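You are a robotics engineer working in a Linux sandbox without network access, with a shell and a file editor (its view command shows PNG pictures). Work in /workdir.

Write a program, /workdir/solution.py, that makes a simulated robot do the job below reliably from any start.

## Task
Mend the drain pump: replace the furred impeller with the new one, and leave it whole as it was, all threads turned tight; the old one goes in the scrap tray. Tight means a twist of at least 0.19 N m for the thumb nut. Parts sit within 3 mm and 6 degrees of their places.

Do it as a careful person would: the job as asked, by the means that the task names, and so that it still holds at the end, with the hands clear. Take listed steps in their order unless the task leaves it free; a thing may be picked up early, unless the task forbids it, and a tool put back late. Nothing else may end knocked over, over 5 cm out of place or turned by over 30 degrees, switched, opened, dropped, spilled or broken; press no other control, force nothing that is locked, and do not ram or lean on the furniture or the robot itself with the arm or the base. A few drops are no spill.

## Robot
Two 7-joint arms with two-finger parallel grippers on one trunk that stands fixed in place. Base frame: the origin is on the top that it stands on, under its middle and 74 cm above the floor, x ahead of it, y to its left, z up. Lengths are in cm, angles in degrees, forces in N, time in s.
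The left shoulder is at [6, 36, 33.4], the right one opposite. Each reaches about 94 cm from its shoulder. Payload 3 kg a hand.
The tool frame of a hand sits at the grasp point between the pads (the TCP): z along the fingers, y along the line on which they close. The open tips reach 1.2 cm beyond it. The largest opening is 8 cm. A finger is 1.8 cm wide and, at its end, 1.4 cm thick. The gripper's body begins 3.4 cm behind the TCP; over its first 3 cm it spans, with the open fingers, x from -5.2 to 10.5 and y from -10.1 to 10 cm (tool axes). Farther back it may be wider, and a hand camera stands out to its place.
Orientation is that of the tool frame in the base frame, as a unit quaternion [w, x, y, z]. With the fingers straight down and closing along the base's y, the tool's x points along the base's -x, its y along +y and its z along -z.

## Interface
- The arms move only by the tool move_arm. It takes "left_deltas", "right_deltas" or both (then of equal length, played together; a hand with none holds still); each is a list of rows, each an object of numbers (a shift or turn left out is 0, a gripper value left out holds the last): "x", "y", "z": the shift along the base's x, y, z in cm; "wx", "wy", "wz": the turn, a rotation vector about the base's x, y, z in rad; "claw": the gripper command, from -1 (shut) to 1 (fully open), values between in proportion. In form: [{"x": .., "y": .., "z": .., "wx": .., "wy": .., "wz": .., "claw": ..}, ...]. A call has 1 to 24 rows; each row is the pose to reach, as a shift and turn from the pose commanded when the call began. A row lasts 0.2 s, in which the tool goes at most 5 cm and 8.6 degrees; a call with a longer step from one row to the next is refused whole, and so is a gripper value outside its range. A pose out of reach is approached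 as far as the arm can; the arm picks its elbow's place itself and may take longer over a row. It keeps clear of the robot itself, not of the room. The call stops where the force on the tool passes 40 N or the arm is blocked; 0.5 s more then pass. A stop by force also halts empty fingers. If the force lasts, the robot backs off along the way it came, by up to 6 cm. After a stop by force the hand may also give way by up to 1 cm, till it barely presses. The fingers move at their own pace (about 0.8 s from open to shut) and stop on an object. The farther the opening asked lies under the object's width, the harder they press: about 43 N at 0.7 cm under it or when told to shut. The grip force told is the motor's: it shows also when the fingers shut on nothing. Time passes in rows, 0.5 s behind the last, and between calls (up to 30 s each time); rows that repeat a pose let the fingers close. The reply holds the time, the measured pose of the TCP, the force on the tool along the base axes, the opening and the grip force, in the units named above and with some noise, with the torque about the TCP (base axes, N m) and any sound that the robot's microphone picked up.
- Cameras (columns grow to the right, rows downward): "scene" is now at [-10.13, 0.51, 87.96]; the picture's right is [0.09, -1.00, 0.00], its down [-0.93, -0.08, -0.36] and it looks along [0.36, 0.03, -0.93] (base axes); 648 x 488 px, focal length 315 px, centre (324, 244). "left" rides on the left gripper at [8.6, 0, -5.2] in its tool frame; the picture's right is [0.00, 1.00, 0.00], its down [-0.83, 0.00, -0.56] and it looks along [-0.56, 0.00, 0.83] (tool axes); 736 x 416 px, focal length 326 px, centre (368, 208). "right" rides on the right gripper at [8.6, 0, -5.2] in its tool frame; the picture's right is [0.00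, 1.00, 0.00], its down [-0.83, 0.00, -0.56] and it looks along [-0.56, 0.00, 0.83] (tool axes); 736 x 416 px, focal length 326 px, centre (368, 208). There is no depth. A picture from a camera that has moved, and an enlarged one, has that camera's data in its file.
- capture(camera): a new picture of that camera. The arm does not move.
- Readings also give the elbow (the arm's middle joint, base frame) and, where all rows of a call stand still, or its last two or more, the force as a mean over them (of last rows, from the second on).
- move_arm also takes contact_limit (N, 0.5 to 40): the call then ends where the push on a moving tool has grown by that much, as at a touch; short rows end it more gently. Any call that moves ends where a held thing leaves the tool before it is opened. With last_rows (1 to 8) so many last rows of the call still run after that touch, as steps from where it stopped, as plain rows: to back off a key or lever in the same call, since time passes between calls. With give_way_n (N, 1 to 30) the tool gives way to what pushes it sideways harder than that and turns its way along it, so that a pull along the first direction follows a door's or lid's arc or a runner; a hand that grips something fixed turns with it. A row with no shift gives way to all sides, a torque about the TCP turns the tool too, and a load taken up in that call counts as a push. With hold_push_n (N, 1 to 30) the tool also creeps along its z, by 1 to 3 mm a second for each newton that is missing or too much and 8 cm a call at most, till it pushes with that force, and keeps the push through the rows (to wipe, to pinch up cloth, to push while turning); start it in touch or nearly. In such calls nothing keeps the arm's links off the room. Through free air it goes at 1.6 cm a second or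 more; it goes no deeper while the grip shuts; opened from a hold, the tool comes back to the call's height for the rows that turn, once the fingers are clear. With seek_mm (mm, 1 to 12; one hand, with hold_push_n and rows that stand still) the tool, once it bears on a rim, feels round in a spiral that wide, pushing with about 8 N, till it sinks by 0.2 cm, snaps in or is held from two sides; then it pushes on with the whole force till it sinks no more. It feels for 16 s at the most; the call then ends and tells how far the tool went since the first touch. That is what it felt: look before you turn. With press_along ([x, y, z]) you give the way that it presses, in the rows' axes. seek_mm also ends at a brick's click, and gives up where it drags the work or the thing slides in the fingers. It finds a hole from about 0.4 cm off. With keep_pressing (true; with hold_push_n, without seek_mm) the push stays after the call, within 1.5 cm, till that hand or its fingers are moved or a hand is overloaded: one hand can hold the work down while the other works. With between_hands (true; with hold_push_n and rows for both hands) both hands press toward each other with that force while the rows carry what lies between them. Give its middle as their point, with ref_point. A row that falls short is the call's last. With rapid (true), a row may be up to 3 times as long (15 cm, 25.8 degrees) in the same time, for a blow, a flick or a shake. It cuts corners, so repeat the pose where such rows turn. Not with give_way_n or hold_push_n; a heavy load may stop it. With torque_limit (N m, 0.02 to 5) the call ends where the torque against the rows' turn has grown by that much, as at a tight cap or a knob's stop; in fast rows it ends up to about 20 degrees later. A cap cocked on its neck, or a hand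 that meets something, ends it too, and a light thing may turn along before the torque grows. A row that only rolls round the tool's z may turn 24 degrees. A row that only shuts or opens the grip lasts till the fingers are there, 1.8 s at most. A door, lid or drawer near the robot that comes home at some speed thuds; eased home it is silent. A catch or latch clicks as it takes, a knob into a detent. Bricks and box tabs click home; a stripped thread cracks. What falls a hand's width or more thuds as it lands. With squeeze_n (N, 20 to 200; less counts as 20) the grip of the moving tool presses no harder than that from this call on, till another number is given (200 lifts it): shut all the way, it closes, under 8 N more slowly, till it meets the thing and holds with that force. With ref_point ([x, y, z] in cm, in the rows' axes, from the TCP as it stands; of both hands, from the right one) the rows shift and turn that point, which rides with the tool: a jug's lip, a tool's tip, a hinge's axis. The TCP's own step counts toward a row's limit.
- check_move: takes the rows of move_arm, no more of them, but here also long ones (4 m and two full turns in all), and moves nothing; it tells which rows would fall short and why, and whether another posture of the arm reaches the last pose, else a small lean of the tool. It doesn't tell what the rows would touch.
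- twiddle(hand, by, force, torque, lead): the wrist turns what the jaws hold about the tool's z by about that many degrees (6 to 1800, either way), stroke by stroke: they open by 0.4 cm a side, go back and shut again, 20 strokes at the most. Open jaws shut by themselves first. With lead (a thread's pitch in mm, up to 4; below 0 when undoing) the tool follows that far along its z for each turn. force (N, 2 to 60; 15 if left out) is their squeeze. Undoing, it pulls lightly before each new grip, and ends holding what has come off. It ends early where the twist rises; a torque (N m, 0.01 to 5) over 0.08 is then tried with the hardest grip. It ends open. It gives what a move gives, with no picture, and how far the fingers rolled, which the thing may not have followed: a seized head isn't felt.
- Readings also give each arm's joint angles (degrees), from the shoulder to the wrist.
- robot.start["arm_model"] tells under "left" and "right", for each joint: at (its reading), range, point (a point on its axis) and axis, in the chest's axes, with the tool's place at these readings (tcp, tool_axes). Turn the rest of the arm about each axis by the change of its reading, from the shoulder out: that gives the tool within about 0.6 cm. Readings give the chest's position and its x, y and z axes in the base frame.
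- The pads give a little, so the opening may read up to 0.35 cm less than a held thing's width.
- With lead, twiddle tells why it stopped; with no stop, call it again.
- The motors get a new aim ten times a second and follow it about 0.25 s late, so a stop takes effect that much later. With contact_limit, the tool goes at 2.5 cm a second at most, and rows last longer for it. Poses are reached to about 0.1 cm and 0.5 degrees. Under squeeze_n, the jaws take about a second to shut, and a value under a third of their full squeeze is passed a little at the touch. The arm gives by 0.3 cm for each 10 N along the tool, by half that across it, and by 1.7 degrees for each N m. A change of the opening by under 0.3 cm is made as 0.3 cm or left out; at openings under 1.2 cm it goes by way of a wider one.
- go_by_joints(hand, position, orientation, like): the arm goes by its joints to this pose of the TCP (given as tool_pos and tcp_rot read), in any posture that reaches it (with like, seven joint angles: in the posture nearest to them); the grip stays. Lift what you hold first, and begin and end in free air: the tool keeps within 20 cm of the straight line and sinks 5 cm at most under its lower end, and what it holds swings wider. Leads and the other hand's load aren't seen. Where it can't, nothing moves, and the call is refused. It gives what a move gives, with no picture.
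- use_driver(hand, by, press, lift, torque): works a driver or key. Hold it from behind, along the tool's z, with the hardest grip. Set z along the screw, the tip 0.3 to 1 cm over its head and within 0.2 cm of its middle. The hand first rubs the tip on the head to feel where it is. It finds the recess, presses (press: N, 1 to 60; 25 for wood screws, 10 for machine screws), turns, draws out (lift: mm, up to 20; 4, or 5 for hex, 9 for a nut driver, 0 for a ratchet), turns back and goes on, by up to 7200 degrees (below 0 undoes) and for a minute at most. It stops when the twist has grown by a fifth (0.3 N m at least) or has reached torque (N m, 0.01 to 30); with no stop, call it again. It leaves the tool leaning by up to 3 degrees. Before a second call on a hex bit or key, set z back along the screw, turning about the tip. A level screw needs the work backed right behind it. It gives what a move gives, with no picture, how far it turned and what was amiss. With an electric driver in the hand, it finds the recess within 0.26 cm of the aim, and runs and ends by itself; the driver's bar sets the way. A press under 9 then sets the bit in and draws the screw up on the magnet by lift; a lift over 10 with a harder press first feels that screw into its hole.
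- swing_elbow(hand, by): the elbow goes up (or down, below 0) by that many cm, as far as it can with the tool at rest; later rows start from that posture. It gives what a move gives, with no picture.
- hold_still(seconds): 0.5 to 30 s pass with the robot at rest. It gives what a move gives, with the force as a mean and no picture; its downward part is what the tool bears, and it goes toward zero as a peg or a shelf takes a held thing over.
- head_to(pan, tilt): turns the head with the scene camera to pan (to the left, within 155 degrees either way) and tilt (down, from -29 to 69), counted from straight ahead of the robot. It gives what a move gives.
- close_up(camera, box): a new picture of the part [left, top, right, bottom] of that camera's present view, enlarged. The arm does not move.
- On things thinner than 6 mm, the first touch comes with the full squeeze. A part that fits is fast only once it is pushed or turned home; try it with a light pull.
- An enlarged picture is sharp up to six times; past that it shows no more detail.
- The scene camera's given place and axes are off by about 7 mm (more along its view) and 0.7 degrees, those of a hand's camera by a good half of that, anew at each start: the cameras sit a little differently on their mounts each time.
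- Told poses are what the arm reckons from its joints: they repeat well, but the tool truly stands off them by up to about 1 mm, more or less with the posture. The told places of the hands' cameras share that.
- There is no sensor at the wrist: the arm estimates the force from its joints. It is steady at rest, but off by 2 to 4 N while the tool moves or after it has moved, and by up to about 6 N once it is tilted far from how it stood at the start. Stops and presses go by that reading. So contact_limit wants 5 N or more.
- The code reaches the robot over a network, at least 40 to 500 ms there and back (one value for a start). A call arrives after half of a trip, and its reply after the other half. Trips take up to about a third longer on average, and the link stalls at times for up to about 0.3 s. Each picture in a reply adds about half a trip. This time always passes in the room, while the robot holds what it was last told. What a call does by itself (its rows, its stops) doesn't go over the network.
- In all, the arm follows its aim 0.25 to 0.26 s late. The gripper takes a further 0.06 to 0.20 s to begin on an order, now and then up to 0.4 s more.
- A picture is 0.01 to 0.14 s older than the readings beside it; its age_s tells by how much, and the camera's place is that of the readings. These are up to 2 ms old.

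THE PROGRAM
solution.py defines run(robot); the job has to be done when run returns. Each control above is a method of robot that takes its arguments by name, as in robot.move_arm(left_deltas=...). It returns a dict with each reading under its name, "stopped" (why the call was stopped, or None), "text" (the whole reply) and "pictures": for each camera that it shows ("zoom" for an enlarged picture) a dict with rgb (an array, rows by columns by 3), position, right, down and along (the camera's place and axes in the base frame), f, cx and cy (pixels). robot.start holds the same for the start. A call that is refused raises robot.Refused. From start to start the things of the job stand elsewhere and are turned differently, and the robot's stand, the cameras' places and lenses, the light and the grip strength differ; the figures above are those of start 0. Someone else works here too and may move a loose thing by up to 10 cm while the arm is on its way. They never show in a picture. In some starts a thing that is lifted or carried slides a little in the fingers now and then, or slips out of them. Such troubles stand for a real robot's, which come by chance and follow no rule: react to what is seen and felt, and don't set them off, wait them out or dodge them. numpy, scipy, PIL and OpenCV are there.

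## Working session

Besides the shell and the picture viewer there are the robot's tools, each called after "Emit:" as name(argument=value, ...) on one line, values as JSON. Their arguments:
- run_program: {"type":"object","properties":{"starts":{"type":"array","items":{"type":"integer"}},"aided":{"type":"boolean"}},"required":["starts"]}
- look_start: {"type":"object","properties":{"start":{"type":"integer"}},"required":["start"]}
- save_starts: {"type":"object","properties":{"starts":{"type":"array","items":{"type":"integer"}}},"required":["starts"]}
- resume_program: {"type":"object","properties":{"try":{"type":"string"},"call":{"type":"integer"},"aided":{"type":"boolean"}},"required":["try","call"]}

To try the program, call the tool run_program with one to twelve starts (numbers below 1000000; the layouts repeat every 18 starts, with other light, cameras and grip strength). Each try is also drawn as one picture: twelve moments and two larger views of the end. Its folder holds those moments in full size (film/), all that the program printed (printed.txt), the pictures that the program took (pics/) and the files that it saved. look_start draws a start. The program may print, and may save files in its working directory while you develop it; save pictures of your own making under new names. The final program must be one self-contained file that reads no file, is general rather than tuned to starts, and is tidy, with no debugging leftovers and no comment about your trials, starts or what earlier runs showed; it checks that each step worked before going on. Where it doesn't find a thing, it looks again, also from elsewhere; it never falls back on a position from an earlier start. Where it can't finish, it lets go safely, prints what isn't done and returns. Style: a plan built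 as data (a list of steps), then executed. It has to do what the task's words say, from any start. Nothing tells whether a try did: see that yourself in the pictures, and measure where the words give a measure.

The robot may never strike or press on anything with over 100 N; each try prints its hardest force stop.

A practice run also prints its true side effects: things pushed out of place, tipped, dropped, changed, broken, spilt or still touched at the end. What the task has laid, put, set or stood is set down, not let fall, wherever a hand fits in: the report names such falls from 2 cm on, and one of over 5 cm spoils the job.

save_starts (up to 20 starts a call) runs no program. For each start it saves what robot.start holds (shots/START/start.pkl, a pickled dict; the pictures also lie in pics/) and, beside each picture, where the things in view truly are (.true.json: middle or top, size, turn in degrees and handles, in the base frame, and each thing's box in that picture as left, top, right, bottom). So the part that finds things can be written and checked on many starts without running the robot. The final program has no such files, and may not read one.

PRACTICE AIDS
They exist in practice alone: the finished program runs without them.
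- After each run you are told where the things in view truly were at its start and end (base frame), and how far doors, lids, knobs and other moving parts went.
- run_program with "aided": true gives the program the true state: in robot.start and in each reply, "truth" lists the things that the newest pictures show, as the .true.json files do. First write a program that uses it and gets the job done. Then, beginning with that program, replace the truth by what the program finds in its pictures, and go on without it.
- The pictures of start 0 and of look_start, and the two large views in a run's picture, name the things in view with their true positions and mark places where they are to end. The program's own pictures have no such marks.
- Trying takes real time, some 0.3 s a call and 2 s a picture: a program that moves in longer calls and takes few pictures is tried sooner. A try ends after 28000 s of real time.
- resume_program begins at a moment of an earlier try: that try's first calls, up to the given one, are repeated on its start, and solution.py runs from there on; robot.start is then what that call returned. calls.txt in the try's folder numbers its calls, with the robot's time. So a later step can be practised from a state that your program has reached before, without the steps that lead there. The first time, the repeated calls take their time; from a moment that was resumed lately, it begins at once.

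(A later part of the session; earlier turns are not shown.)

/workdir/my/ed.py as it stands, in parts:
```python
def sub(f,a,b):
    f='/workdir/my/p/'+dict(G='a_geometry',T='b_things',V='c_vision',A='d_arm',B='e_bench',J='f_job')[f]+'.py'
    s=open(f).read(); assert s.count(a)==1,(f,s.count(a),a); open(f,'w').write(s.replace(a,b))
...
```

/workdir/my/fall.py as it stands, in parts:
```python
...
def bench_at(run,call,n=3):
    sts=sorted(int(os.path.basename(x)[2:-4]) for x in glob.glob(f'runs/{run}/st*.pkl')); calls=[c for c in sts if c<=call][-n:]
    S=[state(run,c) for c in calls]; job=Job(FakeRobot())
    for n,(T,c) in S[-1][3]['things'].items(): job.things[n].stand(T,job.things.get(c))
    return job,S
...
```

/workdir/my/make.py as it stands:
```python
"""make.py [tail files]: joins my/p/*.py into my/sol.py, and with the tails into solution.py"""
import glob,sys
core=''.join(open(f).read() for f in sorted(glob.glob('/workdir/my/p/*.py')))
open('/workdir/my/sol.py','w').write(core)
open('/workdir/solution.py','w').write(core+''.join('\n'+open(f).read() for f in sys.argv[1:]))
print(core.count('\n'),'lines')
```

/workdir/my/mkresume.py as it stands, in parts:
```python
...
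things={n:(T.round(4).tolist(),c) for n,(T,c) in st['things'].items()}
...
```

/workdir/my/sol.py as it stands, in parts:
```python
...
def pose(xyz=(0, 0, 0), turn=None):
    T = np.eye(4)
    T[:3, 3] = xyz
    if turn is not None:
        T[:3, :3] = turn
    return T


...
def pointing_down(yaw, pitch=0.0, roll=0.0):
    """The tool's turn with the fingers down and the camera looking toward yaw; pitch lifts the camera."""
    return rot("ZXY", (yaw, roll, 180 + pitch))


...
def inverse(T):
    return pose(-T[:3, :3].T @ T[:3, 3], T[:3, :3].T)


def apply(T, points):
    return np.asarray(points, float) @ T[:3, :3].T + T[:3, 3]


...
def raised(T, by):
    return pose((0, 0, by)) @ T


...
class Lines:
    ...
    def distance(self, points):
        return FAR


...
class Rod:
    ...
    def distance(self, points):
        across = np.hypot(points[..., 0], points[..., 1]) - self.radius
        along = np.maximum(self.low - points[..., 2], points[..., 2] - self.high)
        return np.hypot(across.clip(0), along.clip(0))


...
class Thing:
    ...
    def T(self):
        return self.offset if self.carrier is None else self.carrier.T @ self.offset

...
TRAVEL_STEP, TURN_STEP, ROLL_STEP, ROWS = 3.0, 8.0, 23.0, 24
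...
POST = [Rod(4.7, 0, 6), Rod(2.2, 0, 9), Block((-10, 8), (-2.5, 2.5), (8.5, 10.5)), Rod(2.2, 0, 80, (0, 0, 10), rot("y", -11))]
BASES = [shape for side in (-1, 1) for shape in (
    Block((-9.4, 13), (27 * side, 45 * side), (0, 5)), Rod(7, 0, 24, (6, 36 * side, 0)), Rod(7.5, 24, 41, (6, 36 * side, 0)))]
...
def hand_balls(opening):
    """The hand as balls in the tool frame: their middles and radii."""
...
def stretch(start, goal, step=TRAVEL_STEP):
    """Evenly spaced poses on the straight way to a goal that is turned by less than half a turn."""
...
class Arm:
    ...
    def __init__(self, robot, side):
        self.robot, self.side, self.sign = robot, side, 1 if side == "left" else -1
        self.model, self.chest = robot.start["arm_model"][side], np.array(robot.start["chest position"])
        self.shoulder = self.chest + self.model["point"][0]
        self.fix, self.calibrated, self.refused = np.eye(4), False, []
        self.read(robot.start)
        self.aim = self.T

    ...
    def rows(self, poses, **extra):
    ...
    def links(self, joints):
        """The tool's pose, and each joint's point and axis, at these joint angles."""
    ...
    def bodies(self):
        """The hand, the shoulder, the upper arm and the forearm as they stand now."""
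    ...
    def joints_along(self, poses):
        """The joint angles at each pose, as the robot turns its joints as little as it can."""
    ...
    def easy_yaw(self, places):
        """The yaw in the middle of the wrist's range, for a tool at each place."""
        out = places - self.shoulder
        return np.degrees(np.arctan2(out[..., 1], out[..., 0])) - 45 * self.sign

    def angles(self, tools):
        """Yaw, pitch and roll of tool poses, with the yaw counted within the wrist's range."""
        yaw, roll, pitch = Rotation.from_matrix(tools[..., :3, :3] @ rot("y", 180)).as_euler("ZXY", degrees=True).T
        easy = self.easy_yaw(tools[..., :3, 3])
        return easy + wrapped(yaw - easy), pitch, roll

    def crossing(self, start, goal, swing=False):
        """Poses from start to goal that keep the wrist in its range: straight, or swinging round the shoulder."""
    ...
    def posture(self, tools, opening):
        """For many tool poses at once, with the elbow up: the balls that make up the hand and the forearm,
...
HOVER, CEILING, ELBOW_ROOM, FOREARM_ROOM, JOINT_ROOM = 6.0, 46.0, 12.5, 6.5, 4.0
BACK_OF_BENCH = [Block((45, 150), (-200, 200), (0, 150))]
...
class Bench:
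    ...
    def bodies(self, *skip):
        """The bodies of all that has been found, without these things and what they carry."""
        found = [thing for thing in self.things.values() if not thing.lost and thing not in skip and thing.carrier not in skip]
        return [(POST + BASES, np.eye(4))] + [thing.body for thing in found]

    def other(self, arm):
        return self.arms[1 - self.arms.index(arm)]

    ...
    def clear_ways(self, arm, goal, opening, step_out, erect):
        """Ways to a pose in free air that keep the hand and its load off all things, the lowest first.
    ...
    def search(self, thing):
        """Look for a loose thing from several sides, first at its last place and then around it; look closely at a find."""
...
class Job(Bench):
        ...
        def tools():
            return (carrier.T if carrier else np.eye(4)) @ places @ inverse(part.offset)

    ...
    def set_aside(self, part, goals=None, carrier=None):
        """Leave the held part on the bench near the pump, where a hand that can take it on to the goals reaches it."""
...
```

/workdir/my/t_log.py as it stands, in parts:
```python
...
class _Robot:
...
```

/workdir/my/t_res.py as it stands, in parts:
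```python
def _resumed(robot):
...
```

```bash
cd /workdir && grep -v "best_fit\|sweep\| pic" runs/046_start59/log.txt | cut -c1-200 | head -110
```

```text
[1 533s] ==== press_on new impeller
[3 539s]   mv r 14  [29.94, -20.07, 45.99] F [1.3, 0.7, -1.8] Tz 0.1 w 7.97 g 0.1 j [58, -42, -10, -40] e 62  
[4 539s]   ck left hand would fall short: row 16, 17, 18, 19, 20, 21, 22, 23, 24 (row 16: the arm would meet the other arm; short by 3.4 cm and 13.0 degrees; another posture of the arm reaches the las
[5 539s]   ck left hand would fall short: row 16, 17, 18, 19, 20, 21, 22, 23, 24 (row 16: the arm would meet the other arm; short by 5.7 cm and 25.0 degrees; another posture of the arm reaches the las
[6 539s]   ck left hand would fall short: row 16, 17, 18, 19, 20, 21, 22, 23, 24 (row 16: the arm would meet the other arm; short by 1.6 cm and 5.0 degrees; another posture of the arm reaches the last
[7 539s]   ck left hand would fall short: row 16, 17, 18, 19, 20, 21, 22, 23, 24 (row 16: the arm would meet the other arm; short by 1.6 cm and 5.0 degrees; another posture of the arm reaches the last
[8 539s]   ck left hand would fall short: row 16, 17, 18, 19, 20, 21, 22, 23, 24 (row 16: the arm would meet the other arm; short by 1.4 cm and 5.0 degrees; another posture of the arm reaches the last
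[10 547s]   mv l 24  [11.71, 15.16, 44.93] F [-0.7, 0.6, -1.0] Tz -0.1 w 2.91 g 0.1 j [-4, -76, 39, -48] e 48  
[11 553s]   mv l 21  [4.91, -10.09, 8.95] F [1.8, 1.6, 0.4] Tz -0.01 w 2.91 g 0.1 j [52, 33, 42, 13] e 57  
[11 553s] go_over new impeller ('left', 0, array([-98.,  30.,   0.]), 0) cpu3.6
[11 553s] go_over new impeller ('left', 0, array([-98.,  30.,   0.]), 0) cpu3.6
[12 553s] see_loose new impeller True (4.69 -9.84 -0.00 y40.8 l0.0) cpu1.4
[13 557s] go_over new impeller False cpu1.2
[13 557s] go_over new impeller False cpu1.3
[13 557s] SHOVE new impeller (4.69 -9.84 -0.00 y40.8 l0.0)
[15 566s]   mv l 23  [-2.29, -12.11, 7.63] F [0.4, 2.0, 2.2] Tz -0.01 w 8.0 g 0.1 j [54, 32, 39, 45] e 57  
[16 568s]   mv l 7 {'contact_limit': 8.0} [-2.3, -12.17, 4.38] F [3.7, 2.1, 1.8] Tz 0.18 w 8.0 g 0.1 j [56, 37, 36, 46] e 55  
[17 572s]   mv l 15 {'contact_limit': 8.0} [-2.25, -12.16, 1.69] F [0.5, 1.5, 2.3] Tz 0.0 w 8.0 g 0.1 j [58, 41, 34, 46] e 53  
[18 574s]   mv l 6 {'contact_limit': 10} [0.25, -13.77, 1.69] F [0.8, 3.0, 0.6] Tz 0.16 w 8.0 g 0.1 j [57, 42, 33, 44] e 52  
[19 578s]   mv l 18 {'contact_limit': 15} [-2.23, -12.11, 7.71] F [2.1, 1.5, -0.4] Tz 0.0 w 8.0 g 0.1 j [54, 32, 39, 45] e 57  
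[20 578s]   ck left hand would fall short: row 9 (row 9: the arm would meet the other arm; short by 0.5 cm and 0.0 degrees; another posture of the arm reaches the last pose)
[21 578s]   ck left hand would fall short: row 8, 9, 10, 11, 12 (row 8: the arm would meet the other arm; short by 0.5 cm and 0.0 degrees; another posture of the arm reaches the last pose)
[22 578s]   ck left hand would fall short: row 8, 9, 10, 11, 12, 13, 14 (row 8: the arm would meet the other arm; short by 0.5 cm and 0.0 degrees; another posture of the arm reaches the last pose)
[23 578s]   ck left hand would fall short: row 9, 10, 11, 12, 13, 14, 15, 16, 17, 18 (row 9: the arm would meet the other arm; short by 5.8 cm and 0.0 degrees; another posture of the arm reaches the l
[24 578s]   ck left hand would fall short: row 9, 10, 11, 12, 13, 14, 15, 16, 17, 18 (row 9: the arm would meet the other arm; short by 5.8 cm and 0.0 degrees; another posture of the arm reaches the l
[25 578s]   ck left hand would fall short: row 8, 9, 10, 11, 12, 13, 14, 15, 16, 17, 18, 19 (row 8: the arm would meet the other arm; short by 0.5 cm and 0.0 degrees; another posture of the arm reache
[26 578s]   ck left hand would fall short: row 8, 9, 10, 11, 12, 13, 14, 15, 16, 17, 18, 19 (row 8: the arm would meet the other arm; short by 2.8 cm and 0.0 degrees; another posture of the arm reache
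[27 578s]   ck left hand would fall short: row 8, 9, 10, 11, 12, 13, 14, 15, 16, 17, 18, 19 (row 8: the arm would meet the other arm; short by 2.8 cm and 0.0 degrees; another posture of the arm reache
[29 587s]   mv l 24  [14.11, -4.2, 37.72] F [1.1, 0.3, 0.2] Tz 0.07 w 8.0 g 0.2 j [58, -30, 15, -81] e 65  
[30 589s]   mv l 8  [15.32, -3.66, 19.1] F [0.9, 0.9, 2.0] Tz 0.09 w 8.0 g 0.1 j [61, -11, 13, -100] e 66  
[33 596s]   mv l 24  [8.13, -8.65, 34.19] F [1.5, 2.0, -0.3] Tz -0.03 w 8.0 g 0.1 j [37, -26, 46, 70] e 64  
[34 597s]   mv l 6  [7.37, -9.12, 23.15] F [0.5, 2.6, 0.8] Tz 0.08 w 8.0 g 0.0 j [43, -9, 37, 61] e 66  
[37 606s]   mv l 24  [15.35, -7.02, 31.22] F [1.9, 1.4, -0.5] Tz -0.11 w 8.0 g 0.0 j [65, -18, 12, -68] e 66  
[38 608s]   mv l 7  [16.61, -6.67, 19.13] F [0.5, -0.3, 0.0] Tz 0.06 w 8.0 g 0.1 j [69, -4, 4, -112] e 66  
[39 608s] see_fallen new impeller reach15 0.69 (6.18 -11.09 -0.02 y-10.1 l0.0) TRUE [] cpu16.9
[41 628s]   mv l 7  [11.58, -5.68, 19.84] F [1.7, -1.0, -1.7] Tz -0.16 w 8.0 g 0.1 j [67, -9, 16, -55] e 66  
[44 633s]   mv l 20  [3.74, -10.44, 21.02] F [0.0, 2.5, -0.6] Tz 0.05 w 8.0 g 0.1 j [61, -1, 28, 59] e 65  
[47 640s]   mv l 22  [18.07, -7.89, 17.07] F [0.9, 0.7, 0.3] Tz -0.09 w 8.0 g 0.1 j [54, 1, 18, -113] e 65  
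[48 640s] see_fallen new impeller reach3 0.84 (6.18 -11.06 -0.03 y-13.5 l0.0) TRUE [] cpu11.6
[48 640s] note_lie new impeller (6.18 -11.06 0.00 y-13.5 l0.0) on None cpu0.0
[50 658s]   mv l 21  [6.09, -11.04, 8.91] F [2.1, 1.2, -0.3] Tz 0.11 w 2.91 g 0.1 j [60, 28, 27, 19] e 58  
[50 658s] go_over new impeller ('left', 0, array([-73.,  30.,   0.]), 0) cpu1.8
[50 658s] go_over new impeller ('left', 0, array([-73.,  30.,   0.]), 0) cpu1.9
[51 658s] see_loose new impeller True (6.17 -11.06 -0.00 y-13.0 l0.0) cpu1.2
[52 662s]   mv l 7 {'contact_limit': 8.0} [6.21, -11.1, 5.64] F [0.8, 2.0, 1.4] Tz 0.16 w 2.91 g 0.0 j [62, 33, 26, 20] e 56  
[53 666s]   mv l 15 {'contact_limit': 8.0} [6.16, -11.01, 2.94] F [2.1, 2.1, 0.8] Tz 0.07 w 2.91 g 0.1 j [62, 36, 25, 21] e 54  
[55 667s]   mv l 1 {'squeeze_n': 200} [6.16, -11.01, 2.95] F [2.08, 2.16, 0.9] Tz 0.08 w 1.34 g 49.9 j [62, 36, 25, 21] e 54  
[56 669s]   mv l 5 {'contact_limit': 38} [6.21, -11.04, 5.38] F [0.5, 2.0, -1.4] Tz -0.04 w 1.34 g 50.0 j [62, 33, 26, 20] e 56  
[57 670s]   mv l 3  [6.16, -11.03, 8.95] F [0.7, 3.5, -0.1] Tz -0.11 w 1.34 g 49.8 j [60, 29, 28, 19] e 58  
[57 670s] bring_over new impeller pump None cpu0.0
[59 678s]   mv l 24  [48.74, 30.19, 11.97] F [1.4, 1.4, -0.2] Tz 0.16 w 1.34 g 49.9 j [19, 14, -4, -27] e 62  
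[60 679s]   mv l 1  [48.67, 30.18, 8.93] F [0.1, 2.2, -0.8] Tz 0.11 w 1.34 g 49.7 j [19, 18, -4, -26] e 61  
[61 679s] check_hold new impeller askew=False (-1.54 0.00 2.51 y116.8 l149.7) cpu0.0
[61 679s] bring_over new impeller None ('(48.72 30.13 0.00 y0.0 l0.0)', array([-60.,  30.,   0.])) cpu0.6
[62 681s]   mv l 7 {'contact_limit': 6} [48.7, 30.17, 5.6] F [1.3, -0.5, 0.9] Tz 0.11 w 1.34 g 50.1 j [19, 23, -5, -23] e 59  
[63 685s]   mv l 17 {'contact_limit': 6} [48.64, 30.14, 2.94] F [0.3, 2.0, 2.6] Tz 0.18 w 1.34 g 50.1 j [19, 27, -5, -22] e 58 row 17 (left hand): the force on the tool changed by as much as was asked
[64 686s]   mv l 1  [48.63, 30.15, 2.93] F [0.79, 2.39, 2.19] Tz 0.22 w 2.94 g 0.1 j [19, 27, -5, -22] e 58  
[65 688s]   mv l 5  [48.63, 30.11, 9.0] F [-0.6, 0.6, -0.5] Tz -0.26 w 2.94 g 0.0 j [19, 18, -4, -25] e 61  
[66 688s] see_loose new impeller True (48.67 30.12 -0.00 y-0.1 l0.0) cpu1.4
[68 694s]   mv l 16  [48.66, 30.08, 8.61] F [2.2, 1.4, -0.2] Tz 0.02 w 2.94 g 0.0 j [21, 11, -12, 48] e 63  
[68 694s] go_over new impeller ('left', 0, array([45., -0.,  0.]), 0) cpu0.2
[69 694s] see_loose new impeller True (48.65 30.07 -0.01 y-0.5 l0.0) cpu1.4
[70 698s]   mv l 7 {'contact_limit': 8.0} [48.69, 30.13, 5.36] F [1.5, 0.1, 0.0] Tz 0.27 w 2.94 g 0.1 j [19, 17, -9, 45] e 61  
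[71 701s]   mv l 15 {'contact_limit': 8.0} [48.64, 30.09, 2.64] F [1.0, 2.9, 0.6] Tz 0.04 w 2.94 g 0.0 j [17, 22, -6, 43] e 60  
[73 703s]   mv l 1 {'squeeze_n': 200} [48.64, 30.09, 2.65] F [1.02, 2.8, 0.67] Tz 0.03 w 1.38 g 49.7 j [17, 22, -6, 43] e 60  
[74 705s]   mv l 6 {'contact_limit': 38} [48.63, 30.08, 5.11] F [0.6, -0.4, -2.3] Tz -0.3 w 1.38 g 50.3 j [19, 17, -9, 45] e 61  
[75 706s]   mv l 3  [48.57, 30.09, 8.58] F [1.4, 0.2, -1.9] Tz -0.12 w 1.38 g 50.4 j [21, 11, -12, 48] e 63  
[77 711s]   mv l 20  [12.65, -2.9, 16.31] F [2.6, 0.9, -2.9] Tz -0.12 w 1.38 g 50.5 j [67, -8, 14, 18] e 66  
[78 711s] check_hold new impeller askew=False (-0.07 0.01 2.66 y-135.3 l179.9) cpu0.0
[78 711s] refresh_pump (12.72 -2.86 -0.03 y-44.9 l0.0) cpu0.1
[78 711s] bring_over new impeller pump ('(12.72 -2.86 7.67 y-104.9 l0.0)', array([-60.,  -0.,  -0.])) cpu0.3
[79 713s]   mv l 7 {'contact_limit': 6} [12.75, -2.76, 13.0] F [0.9, 1.3, 1.1] Tz 0.22 w 1.38 g 50.1 j [66, -2, 14, 19] e 65  
[80 717s]   mv l 12 {'contact_limit': 6} [12.7, -2.85, 11.23] F [0.5, 0.2, -1.3] Tz 0.15 w 1.38 g 49.9 j [66, 2, 14, 20] e 65 row 12 (left hand): the force on the tool changed by as much as was asked;
[81 718s]   mv l 3  [12.69, -2.84, 11.23] F [2.1, -2.5, 0.4] Tz 0.15 w 1.38 g 49.8 j [66, 2, 14, 20] e 65  
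[82 719s]   mv l 3  [12.69, -2.85, 11.23] F [-0.1, 2.3, 5.0] Tz 0.16 w 1.38 g 49.8 j [66, 2, 14, 20] e 65  
[83 720s]   mv l 3  [12.69, -2.84, 11.23] F [1.3, -0.2, 6.0] Tz 0.22 w 1.38 g 50.1 j [66, 2, 14, 20] e 65  
[84 722s]   mv l 3  [12.69, -2.86, 11.22] F [0.4, 3.2, 7.2] Tz 0.16 w 1.38 g 50.2 j [66, 2, 14, 20] e 65  
[85 723s]   mv l 3  [12.71, -2.84, 11.13] F [1.0, 1.3, 7.9] Tz 0.08 w 1.38 g 50.0 j [66, 2, 14, 20] e 65  
[86 724s]   mv l 3  [12.71, -2.86, 11.06] F [0.7, 2.3, 9.1] Tz 0.18 w 1.38 g 50.3 j [66, 2, 14, 20] e 65  
[87 725s]   mv l 3  [12.71, -2.86, 11.06] F [0.8, 3.3, 12.0] Tz 0.18 w 1.38 g 50.1 j [66, 2, 14, 20] e 65  
[88 727s]   mv l 3  [12.74, -2.86, 11.02] F [0.3, 0.8, 10.8] Tz 0.18 w 1.38 g 49.9 j [66, 2, 14, 20] e 65  
[89 728s]   mv l 3  [12.7, -2.85, 10.91] F [2.8, 1.2, 12.6] Tz 0.22 w 1.38 g 50.0 j [66, 2, 14, 20] e 65  
[90 729s]   mv l 3  [12.71, -2.85, 10.86] F [0.6, 2.0, 13.6] Tz 0.17 w 1.38 g 50.2 j [66, 2, 14, 20] e 65  
[91 730s]   mv l 3  [12.72, -2.84, 10.83] F [2.6, 2.1, 16.7] Tz 0.15 w 1.38 g 49.7 j [66, 2, 14, 20] e 65  
[92 732s]   mv l 3  [12.73, -2.87, 10.73] F [-0.1, 3.2, 17.0] Tz 0.06 w 1.38 g 49.9 j [66, 2, 14, 20] e 65  
[93 733s]   mv l 4  [12.73, -2.85, 10.73] F [1.2, -0.1, 15.3] Tz 0.07 w 1.38 g 50.0 j [66, 2, 14, 20] e 65  
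[94 734s]   mv l 3  [12.71, -2.83, 10.63] F [1.5, 1.1, 15.6] Tz 0.04 w 1.38 g 50.3 j [66, 3, 14, 20] e 65  
[95 736s]   mv l 3  [12.69, -2.8, 10.46] F [2.4, 2.0, 16.1] Tz 0.06 w 1.38 g 49.9 j [66, 3, 14, 21] e 64  
[96 737s]   mv l 3  [12.67, -2.8, 10.4] F [2.5, 2.4, 16.1] Tz 0.04 w 1.38 g 49.7 j [66, 3, 14, 21] e 65  
[97 738s]   mv l 3  [12.68, -2.81, 10.35] F [0.0, 3.6, 18.8] Tz 0.0 w 1.38 g 49.9 j [66, 3, 14, 21] e 65  
[98 739s]   mv l 3  [12.68, -2.81, 10.35] F [-1.7, 1.3, 18.9] Tz 0.03 w 1.38 g 49.5 j [66, 3, 14, 21] e 65  
[99 741s]   mv l 3  [12.68, -2.81, 10.35] F [-1.7, 2.3, 21.9] Tz 0.02 w 1.38 g 49.9 j [66, 3, 14, 21] e 65  
[100 742s]   mv l 3  [12.7, -2.83, 10.3] F [-0.7, 6.1, 25.3] Tz -0.01 w 1.38 g 49.9 j [66, 3, 14, 21] e 65  
[101 743s]   mv l 4  [12.7, -2.82, 10.3] F [-2.1, 4.6, 27.8] Tz 0.02 w 1.38 g 49.9 j [66, 3, 14, 21] e 65  
[102 745s]   mv l 3  [12.7, -2.82, 10.29] F [0.9, 4.6, 30.0] Tz -0.02 w 1.38 g 49.4 j [66, 3, 14, 21] e 65  
[103 746s]   mv l 3  [12.69, -2.84, 10.23] F [0.6, 5.2, 31.2] Tz 0.07 w 1.38 g 50.1 j [66, 4, 14, 21] e 64  
[104 747s]   mv l 3  [12.69, -2.84, 10.23] F [-0.6, 2.2, 29.5] Tz 0.11 w 1.38 g 50.1 j [66, 4, 14, 21] e 64  
[105 748s]   mv l 3  [12.69, -2.84, 10.23] F [-0.4, 1.3, 26.7] Tz 0.11 w 1.38 g 50.1 j [66, 4, 14, 21] e 64  
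[106 750s]   mv l 3  [12.69, -2.84, 10.23] F [-0.4, 0.1, 23.7] Tz 0.12 w 1.38 g 49.8 j [66, 4, 14, 21] e 64  
[107 751s]   mv l 3  [12.69, -2.84, 10.23] F [-0.1, -0.9, 20.7] Tz 0.1 w 1.38 g 50.1 j [66, 4, 14, 21] e 64  
[108 752s]   mv l 3  [12.69, -2.84, 10.23] F [0.1, -2.2, 17.7] Tz 0.08 w 1.38 g 50.3 j [66, 4, 14, 21] e 64  
[109 753s]   mv l 3  [12.69, -2.84, 10.23] F [0.2, -2.9, 15.2] Tz 0.12 w 1.38 g 50.0 j [66, 4, 14, 21] e 64  
[110 755s]   mv l 3  [12.69, -2.84, 10.23] F [1.9, -1.5, 12.8] Tz 0.05 w 1.38 g 50.4 j [66, 4, 14, 21] e 64  
[111 756s]   mv l 3  [12.69, -2.84, 10.23] F [-0.9, -1.3, 10.4] Tz 0.09 w 1.38 g 49.9 j [66, 4, 14, 21] e 64  
[112 757s]   mv l 3  [12.69, -2.84, 10.23] F [-0.3, -2.5, 7.6] Tz 0.04 w 1.38 g 49.7 j [66, 4, 14, 21] e 64  
[113 758s]   mv l 1  [12.69, -2.84, 10.23] F [3.3, 5.9, 10.4] Tz 0.07 w 1.38 g 50.2 j [66, 4, 14, 21] e 64  
[114 760s]   mv l 1  [12.69, -2.84, 10.22] F [1.02, 2.53, -0.74] Tz 0.07 w 2.98 g 0.0 j [66, 4, 14, 21] e 64  
[115 761s]   mv l 5  [12.64, -2.72, 15.83] F [0.9, 0.8, -2.1] Tz -0.22 w 2.98 g 0.0 j [66, -7, 15, 16] e 66  
[116 761s] refresh_pump (12.75 -2.82 -0.04 y-45.0 l0.0) cpu0.1
[116 761s] see_on_pump new impeller True (12.71 -2.81 7.68 y-105.0 l0.0) cpu0.1
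```

```bash
cd /workdir && python3 my/mkresume.py 042_start59 300 && cat > my/t_x.py <<'EOF'
def run(robot):
    robot=_Robot(robot); job=_resumed(robot); arm=job.worker=job.arms[0]; part=job.things['new impeller']
    part.offset=inverse(arm.T)@raised(part.T,6); part.carrier=arm
    job.set_aside(part, job.pump.T@part.seats, job.pump); print('done', part.T[:3,3])
EOF
python3 my/make.py my/t_log.py my/t_res.py my/t_x.py
```

```text
1736 lines
```

Emit:
resume_program(try="042_start59", call=300)

```text
start 59: the program crashed; ended at 592 s after 11 calls; force stops 0; side effects: dp impeller is still touched; picture: runs/047_start59/film.png
truly, at the start (base frame, cm): pump housing middle [11.6, -1.7, 9.9], turned -135.0 degrees; clamp plate middle [12.7, -2.8, 11.6], turned -135.0 degrees; thumb nut middle [16.0, 0.4, 11.8], turned -135.0 degrees; thumb nut middle [9.5, -6.1, 11.8], turned -135.0 degrees; scrap tray top [31.9, 11.3, 0.4], turned 77.0 degrees; drain pump leaflet middle [39.5, -18.1, 13.3], turned -150.0 degrees
truly, at the end (base frame, cm): new impeller middle [4.6, -9.8, 7.2], turned -49.0 degrees; pump housing middle [36.7, 28.8, 2.9], turned -179.0 degrees; clamp plate middle [48.7, 15.1, 0.9], turned -60.0 degrees; thumb nut middle [30.7, -2.8, 0.7], turned -149.0 degrees; thumb nut middle [42.9, 6.1, 0.7], turned -93.0 degrees; furred impeller middle [31.8, 10.9, 1.7], turned 167.0 degrees; scrap tray top [31.9, 11.3, 0.4], turned 77.0 degrees; drain pump leaflet middle [39.5, -18.1, 13.3], turned -150.0 degrees; scrap tray middle [31.9, 11.3, 1.5], turned 77.0 degrees
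Traceback (most recent call last):
  File "solution.py", line 1829, in run
    job.set_aside(part, job.pump.T@part.seats, job.pump); print('done', part.T[:3,3])
    ~~~~~~~~~~~~~^^^^^^^^^^^^^^^^^^^^^^^^^^^^^^^^^^^^^^^
  File "solution.py", line 1493, in set_aside
    raise Trouble(f"there is no room to put the {part.name} down")
<run_path>.Trouble: there is no room to put the new impeller down
```

```bash
cd /workdir && cut -c1-220 runs/047_start59/log.txt; cat > /tmp/r59c.py <<'EOF'
import sys; sys.path.insert(0,'/workdir/my')
from fall import *
from scipy.optimize import least_squares
def setj(arm,T,j0127):
    def res(q):
        A=arm.links(q)[0]; return np.r_[(A-T)[:3,3],30*(A-T)[:3,:3].ravel(),0.3*(q[[0,1,2,6]]-j0127)]
    r=min((least_squares(res,np.array([j0127[0],j0127[1],j0127[2],150,a,b,j0127[3]],float)) for a in (-60,0,60) for b in (0,70)),key=lambda r:r.cost); arm.joints=r.x; arm.T=arm.aim=T; return r.x.round(),round(r.cost,2)
job,S=bench_at('042_start59',297,1); l,r=job.arms; job.worker=l
part=job.things['new impeller']
tool=S[-1][3]['tool']; over=raised(tool,6); print(setj(l,over,np.array([63,28,29,9.])))
part.offset=inverse(tool)@part.T; part.carrier=l; l.width=1.38
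print(setj(r,pose((30,-20,46),pointing_down(90,18)),np.array([58,-42,-10,-40.])))
def report(way):
    J=l.joints_along(way); rb=r.bodies; out=[]
    for k,(T,q) in enumerate(zip(way,J)):
        m,rad=hand_balls(3); hb=apply(T,m); _,pts,_=l.links(q)
        fore=np.linspace(pts[3],pts[5],12)
        d=[((distance([b],hb)-rad).min(),(distance([b],fore)-6).min()) for b in rb]
        d=np.array(d); i=np.unravel_index(d.argmin(),d.shape)
        pole=min((distance([(POST,np.eye(4))],hb)-rad).min(),(distance([(POST,np.eye(4))],fore)-6).min())
        out.append((k*24//len(way)+1,T[:3,3].round().tolist(),round(l.angles(T)[0]),round(l.angles(T)[1]),round(d.min(),1),['hand','shoulder','upper','fore'][i[0]],['hand','fore'][i[1]],round(pole,1)))
    return out
for goal in (pose((48.7,30.2,9),pointing_down(-60,30)),pose((40,0,9),pointing_down(-90,30))):
  for manner in ((0,False),(0,True),(12,False)):
    print(manner)
    for n,way in enumerate(itertools.islice(job.clear_ways(l,goal,1.4,*manner),6)):
        o=report(way); print(' way',n,len(way),'top',round(max(T[2,3] for T in way)),min(o,key=lambda x:x[4]), o[7][:5])
EOF
python3 /tmp/r59c.py
```

```text
[2 565s]   ck left hand would fall short: row 9, 10, 11, 12, 13, 14, 15, 16, 17, 18, 19, 20, 21 (row 9: the arm would meet the other arm; short by 5.0 cm and 3.0 degrees; another posture of the arm reaches the last
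[3 565s]   ck left hand would fall short: row 8, 9, 10, 11, 12, 13, 14, 15, 16, 17, 18, 19, 20, 21, 22, 23, 24 (row 8: the arm would meet the other arm; short by 3.2 cm and 2.0 degrees; another posture of the arm r
[4 565s]   ck left hand would fall short: row 8, 9, 10, 11, 12, 13, 14, 15, 16, 17, 18, 19, 20, 21 (row 8: the arm would meet the other arm; short by 1.1 cm and 0.0 degrees; another posture of the arm reaches the l
[5 565s]   ck left hand would fall short: row 7, 8, 9, 10, 11, 12, 13, 14, 15, 16, 17, 18, 19, 20, 21, 22, 23, 24 (row 7: the arm would meet the other arm; short by 1.5 cm and 0.0 degrees; another posture of the ar
[6 565s]   ck left hand would fall short: row 8, 9, 10, 11, 12, 13, 14, 15, 16, 17, 18, 19, 20 (row 8: the arm would meet the other arm; short by 0.5 cm and 0.0 degrees; another posture of the arm reaches the last 
[7 565s]   ck left hand would fall short: row 8, 9, 10, 11, 12, 13, 14, 15, 16, 17, 18, 19, 20, 21, 22, 23, 24 (row 8: the arm would meet the other arm; short by 4.1 cm and 1.0 degrees; another posture of the arm r
[8 565s]   ck left hand would fall short: row 8, 9, 10, 11, 12, 13, 14, 15, 16, 17, 18, 19, 20, 21, 22, 23, 24 (row 8: the arm would meet the other arm; short by 5.8 cm and 2.0 degrees; another posture of the arm r
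[9 565s]   ck left hand would fall short: row 8, 9, 10, 11, 12, 13, 14, 15, 16, 17, 18, 19, 20, 21, 22, 23, 24 (row 8: the arm would meet the other arm; short by 5.8 cm and 2.0 degrees; another posture of the arm r
[10 565s]   ck left hand would fall short: row 9, 10, 11, 12, 13, 14, 15, 16, 17, 18, 19, 20, 21 (row 9: the arm would meet the other arm; short by 5.5 cm and 4.0 degrees; another posture of the arm reaches the last
[11 565s]   ck left hand would fall short: row 8, 9, 10, 11, 12, 13, 14, 15, 16, 17, 18, 19, 20, 21, 22, 23, 24 (row 8: the arm would meet the other arm; short by 3.5 cm and 2.0 degrees; another posture of the arm r
[11 565s] bring_over new impeller None None cpu30.5
(array([ 63.,  28.,  29., 122., -15.,  65.,   9.]), np.float64(0.02))
(array([ 58., -42., -10., 136., -18., 100., -40.]), np.float64(0.01))
(0, False)
(0, True)
(12, False)
(0, False)
(0, True)
(12, False)
```

```bash
cd /workdir && sed -i '/^for goal in/,$d' /tmp/r59c.py && cat >> /tmp/r59c.py <<'EOF'
def why(arm,tools,opening,skip):
    balls,radii,span,bend=arm.posture(tools,opening)
    swing=np.abs(arm.angles(tools)[0]-arm.easy_yaw(tools[:,:3,3]))
    d=lambda b,r:(distance(b,balls)-r)
    things=job.bodies(*skip)[1:]+[(BACK_OF_BENCH,job.pump.T)]
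    g={'things':d(things,radii),'post':d([(POST,np.eye(4))],radii.clip(0,4.5)),'bases':d([(BASES,np.eye(4))],radii.clip(0,4.5))}
    for n,b in zip(('hand','shoulder','upper','fore'),job.other(arm).bodies): g[n]=d([b],radii.clip(0,4.5))
    return f'span {span.min():.0f}-{span.max():.0f} sw {swing.max():.0f} bend {bend.min():.0f} '+' '.join(f'{n} {v.min():.1f}@{np.unravel_index(v.argmin(),v.shape)[0]}/{len(v)}' for n,v in g.items() if v.min()<3)
if __name__=='__main__':
 for goal in (pose((48.7,30.2,9),pointing_down(-60,30)),):
  for erect in (0,1):
    for floor in range(9,49,6):
      for swing in (0,1):
        ends=[raised(T,max(0,min(floor,CEILING)-T[2,3])) for T in (l.aim,goal)]
        first,last=[pose(T[:3,3],pointing_down(l.angles(T)[0])) for T in ends] if erect else ends
        print(erect,floor,swing,'UP',why(l,np.array(stretch(l.aim,first)),1.4,[part]),'| ACROSS',why(l,np.array(l.crossing(first,last,swing)),1.4,[part]))
EOF
python3 /tmp/r59c.py
```

```text
(array([ 63.,  28.,  29., 122., -15.,  65.,   9.]), np.float64(0.02))
(array([ 58., -42., -10., 136., -18., 100., -40.]), np.float64(0.01))
0 9 0 UP span 49-49 sw 42 bend 76 things 2.9@0/1 post 0.3@0/1 bases 0.9@0/1 shoulder -1.1@0/1 upper 0.8@0/1 | ACROSS span 35-47 sw 41 bend 56 things -0.8@5/20 post -0.2@0/20 bases 2.6@0/20 shoulder 2.0@0/20 upper 2.4@0/20
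0 9 1 UP span 49-49 sw 42 bend 76 things 2.9@0/1 post 0.3@0/1 bases 0.9@0/1 shoulder -1.1@0/1 upper 0.8@0/1 | ACROSS span 42-49 sw 40 bend 56 things 0.7@2/23 post 1.5@0/23 bases 0.8@0/23 shoulder 0.7@0/23 upper 0.5@0/23
0 15 0 UP span 49-49 sw 42 bend 80 post 0.1@1/2 bases 0.9@0/2 shoulder -1.0@0/2 upper 1.6@0/2 | ACROSS span 35-47 sw 41 bend 63 things 2.0@1/20 post -0.1@0/20 bases 2.6@0/20 hand 1.9@4/20 shoulder 2.8@0/20
0 15 1 UP span 49-49 sw 42 bend 80 post 0.1@1/2 bases 0.9@0/2 shoulder -1.0@0/2 upper 1.6@0/2 | ACROSS span 42-49 sw 40 bend 63 post 1.6@0/23 bases 0.8@0/23 hand 0.4@8/23 shoulder 1.7@0/23 upper 2.6@0/23
0 21 0 UP span 49-50 sw 42 bend 80 post 0.0@2/4 bases 0.9@0/4 shoulder -1.0@0/4 upper 1.6@0/4 | ACROSS span 36-48 sw 41 bend 68 post 0.2@0/20 hand -0.8@5/20
0 21 1 UP span 49-50 sw 42 bend 80 post 0.0@2/4 bases 0.9@0/4 shoulder -1.0@0/4 upper 1.6@0/4 | ACROSS span 43-50 sw 40 bend 68 post 1.8@0/23 bases 1.7@0/23 hand -4.5@6/23
0 27 0 UP span 49-51 sw 42 bend 80 post 0.0@2/6 bases 0.9@0/6 shoulder -1.0@0/6 upper 1.6@0/6 | ACROSS span 38-49 sw 41 bend 71 post 0.8@0/20 hand -2.6@5/20
0 27 1 UP span 49-51 sw 42 bend 80 post 0.0@2/6 bases 0.9@0/6 shoulder -1.0@0/6 upper 1.6@0/6 | ACROSS span 45-51 sw 40 bend 71 post 2.2@0/23 hand -4.5@5/23
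0 33 0 UP span 49-54 sw 42 bend 73 post 0.0@2/8 bases 0.9@0/8 shoulder -1.0@0/8 upper 1.6@0/8 | ACROSS span 41-52 sw 41 bend 71 post 1.4@0/20 hand -2.7@5/20
0 33 1 UP span 49-54 sw 42 bend 73 post 0.0@2/8 bases 0.9@0/8 shoulder -1.0@0/8 upper 1.6@0/8 | ACROSS span 47-53 sw 40 bend 71 post 2.7@0/23 hand -4.5@5/23 fore 0.8@4/23
0 39 0 UP span 49-56 sw 42 bend 64 post 0.0@2/10 bases 0.9@0/10 shoulder -1.0@0/10 upper 1.6@0/10 | ACROSS span 44-55 sw 41 bend 65 post 2.2@0/20 hand -1.4@7/20 fore 0.6@6/20
0 39 1 UP span 49-56 sw 42 bend 64 post 0.0@2/10 bases 0.9@0/10 shoulder -1.0@0/10 upper 1.6@0/10 | ACROSS span 50-56 sw 40 bend 64 hand -4.5@5/23 fore -4.5@4/23
0 45 0 UP span 49-60 sw 42 bend 55 post 0.0@2/12 bases 0.9@0/12 shoulder -1.0@0/12 upper 1.6@0/12 | ACROSS span 48-58 sw 41 bend 56 post 3.0@0/20 hand -2.8@7/20 fore -1.1@6/20
0 45 1 UP span 49-60 sw 42 bend 55 post 0.0@2/12 bases 0.9@0/12 shoulder -1.0@0/12 upper 1.6@0/12 | ACROSS span 53-59 sw 40 bend 56 hand -4.5@6/23 fore -4.5@3/23
1 9 0 UP span 37-46 sw 42 bend 34 things 2.1@3/4 post -4.5@3/4 shoulder 1.7@0/4 | ACROSS span 24-35 sw 41 bend 26 things -0.4@1/20 post -3.6@0/20
1 9 1 UP span 37-46 sw 42 bend 34 things 2.1@3/4 post -4.5@3/4 shoulder 1.7@0/4 | ACROSS span 34-37 sw 40 bend 32 things 0.6@4/23 post -2.9@0/23
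1 15 0 UP span 37-46 sw 42 bend 44 post -4.2@3/4 shoulder 1.8@0/4 | ACROSS span 24-35 sw 41 bend 40 things 2.1@1/20 post -2.5@0/20
1 15 1 UP span 37-46 sw 42 bend 44 post -4.2@3/4 shoulder 1.8@0/4 | ACROSS span 34-37 sw 40 bend 42 post -1.8@0/23
1 21 0 UP span 38-46 sw 42 bend 53 post -3.2@1/4 shoulder 2.2@0/4 | ACROSS span 26-36 sw 41 bend 52 post -1.3@0/20
1 21 1 UP span 38-46 sw 42 bend 53 post -3.2@1/4 shoulder 2.2@0/4 | ACROSS span 35-38 sw 40 bend 53 post -0.7@0/23 hand 1.8@4/23
1 27 0 UP span 40-47 sw 42 bend 63 post -2.8@2/6 bases 2.9@0/6 shoulder 1.1@0/6 | ACROSS span 28-38 sw 41 bend 63 post -0.2@0/20
1 27 1 UP span 40-47 sw 42 bend 63 post -2.8@2/6 bases 2.9@0/6 shoulder 1.1@0/6 | ACROSS span 37-40 sw 40 bend 63 post 0.4@0/23 hand 0.0@4/23
1 33 0 UP span 42-47 sw 42 bend 72 post -2.6@2/8 bases 2.4@0/8 shoulder 0.6@0/8 | ACROSS span 32-41 sw 41 bend 72 post 0.9@0/20
1 33 1 UP span 42-47 sw 42 bend 72 post -2.6@2/8 bases 2.4@0/8 shoulder 0.6@0/8 | ACROSS span 40-42 sw 40 bend 72 post 1.5@0/23 hand 0.1@4/23
1 39 0 UP span 45-48 sw 42 bend 76 post -2.3@3/10 bases 2.1@0/10 shoulder 0.3@0/10 upper 2.9@0/10 | ACROSS span 36-44 sw 41 bend 81 post 2.1@0/20
1 39 1 UP span 45-48 sw 42 bend 76 post -2.3@3/10 bases 2.1@0/10 shoulder 0.3@0/10 upper 2.9@0/10 | ACROSS span 43-46 sw 40 bend 81 post 2.7@0/23 hand -0.7@7/23 fore 1.8@5/23
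1 45 0 UP span 46-49 sw 42 bend 77 post -2.1@3/12 bases 1.9@0/12 shoulder 0.1@0/12 upper 2.7@0/12 | ACROSS span 41-48 sw 41 bend 85 
1 45 1 UP span 46-49 sw 42 bend 77 post -2.1@3/12 bases 1.9@0/12 shoulder 0.1@0/12 upper 2.7@0/12 | ACROSS span 47-49 sw 40 bend 89 hand -2.4@7/23 fore 1.7@5/23
```

```bash
cd /workdir && cat > my/t_x.py <<'EOF'
def run(robot):
    job=_resumed(robot); l=job.worker=job.arms[0]; part=job.things['new impeller']
    for goal in (pose((48.7,30.2,9),pointing_down(-60,30)),pose((36,15,9),pointing_down(-90,30))):
      for erect in (0,1):
        for swing in (0,1):
          out=[]
          for floor in range(9,49,3):
            ends=[raised(T,max(0,min(floor,CEILING)-T[2,3])) for T in (l.aim,goal)]
            first,last=[pose(T[:3,3],pointing_down(l.angles(T)[0])) for T in ends] if erect else ends
            way=stretch(l.aim,first)+l.crossing(first,last,swing)+stretch(last,goal)
            some=np.unique(np.linspace(len(way)-1,0,ROWS).round().astype(int))
            t=robot.check_move(**l.rows([way[k] for k in some]))['text']
            m=re.search(r'\(row (\d+): the arm would meet the (\w+)',t)
            out.append(f'{floor}:'+(m.group(1)+m.group(2)[0] if m else 'OK' if 'short' not in t else '?'))
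          print(goal[:2,3],'erect',erect,'swing',swing,*out)
EOF
python3 my/make.py my/t_log.py my/t_res.py my/t_x.py
```

```text
1736 lines
```

Emit:
resume_program(try="042_start59", call=300)

```text
start 59: the program ran to its end; ended at 584 s after 113 calls; force stops 0; side effects: dp impeller is still touched; picture: runs/048_start59/film.png
truly, at the start (base frame, cm): pump housing middle [11.6, -1.7, 9.9], turned -135.0 degrees; clamp plate middle [12.7, -2.8, 11.6], turned -135.0 degrees; thumb nut middle [16.0, 0.4, 11.8], turned -135.0 degrees; thumb nut middle [9.5, -6.1, 11.8], turned -135.0 degrees; scrap tray top [31.9, 11.3, 0.4], turned 77.0 degrees; drain pump leaflet middle [39.5, -18.1, 13.3], turned -150.0 degrees
truly, at the end (base frame, cm): new impeller middle [4.6, -9.8, 7.2], turned -49.0 degrees; pump housing middle [36.7, 28.8, 2.9], turned -179.0 degrees; clamp plate middle [48.7, 15.1, 0.9], turned -60.0 degrees; thumb nut middle [30.7, -2.8, 0.7], turned -149.0 degrees; thumb nut middle [42.9, 6.1, 0.7], turned -93.0 degrees; furred impeller middle [31.8, 10.9, 1.7], turned 167.0 degrees; scrap tray top [31.9, 11.3, 0.4], turned 77.0 degrees; drain pump leaflet middle [39.5, -18.1, 13.3], turned -150.0 degrees; scrap tray middle [31.9, 11.3, 1.5], turned 77.0 degrees
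[48.7 30.2] erect 0 swing 0 9:OK 12:OK 15:OK 18:OK 21:OK 24:OK 27:OK 30:OK 33:OK 36:9o 39:8o 42:8o 45:8o 48:8o
[48.7 30.2] erect 0 swing 1 9:OK 12:OK 15:OK 18:OK 21:9o 24:8o 27:8o 30:8o 33:8o 36:8o 39:8o 42:7o 45:8o 48:7o
[48.7 30.2] erect 1 swing 0 9:OK 12:OK 15:OK 18:OK 21:OK 24:OK 27:OK 30:OK 33:OK 36:OK 39:OK 42:OK 45:OK 48:OK
[48.7 30.2] erect 1 swing 1 9:OK 12:OK 15:OK 18:OK 21:OK 24:OK 27:OK 30:OK 33:OK 36:9o 39:8o 42:8o 45:9o 48:8o
[36. 15.] erect 0 swing 0 9:OK 12:OK 15:OK 18:OK 21:OK 24:OK 27:OK 30:OK 33:OK 36:10o 39:9o 42:9o 45:9o 48:9o
[36. 15.] erect 0 swing 1 9:OK 12:OK 15:OK 18:OK 21:OK 24:10o 27:10o 30:10o 33:10o 36:10o 39:9o 42:8o 45:9o 48:9o
[36. 15.] erect 1 swing 0 9:OK 12:OK 15:OK 18:OK 21:OK 24:OK 27:OK 30:OK 33:OK 36:OK 39:OK 42:OK 45:OK 48:OK
[36. 15.] erect 1 swing 1 9:OK 12:OK 15:OK 18:OK 21:OK 24:OK 27:OK 30:OK 33:OK 36:OK 39:10o 42:10o 45:10o 48:10o
```

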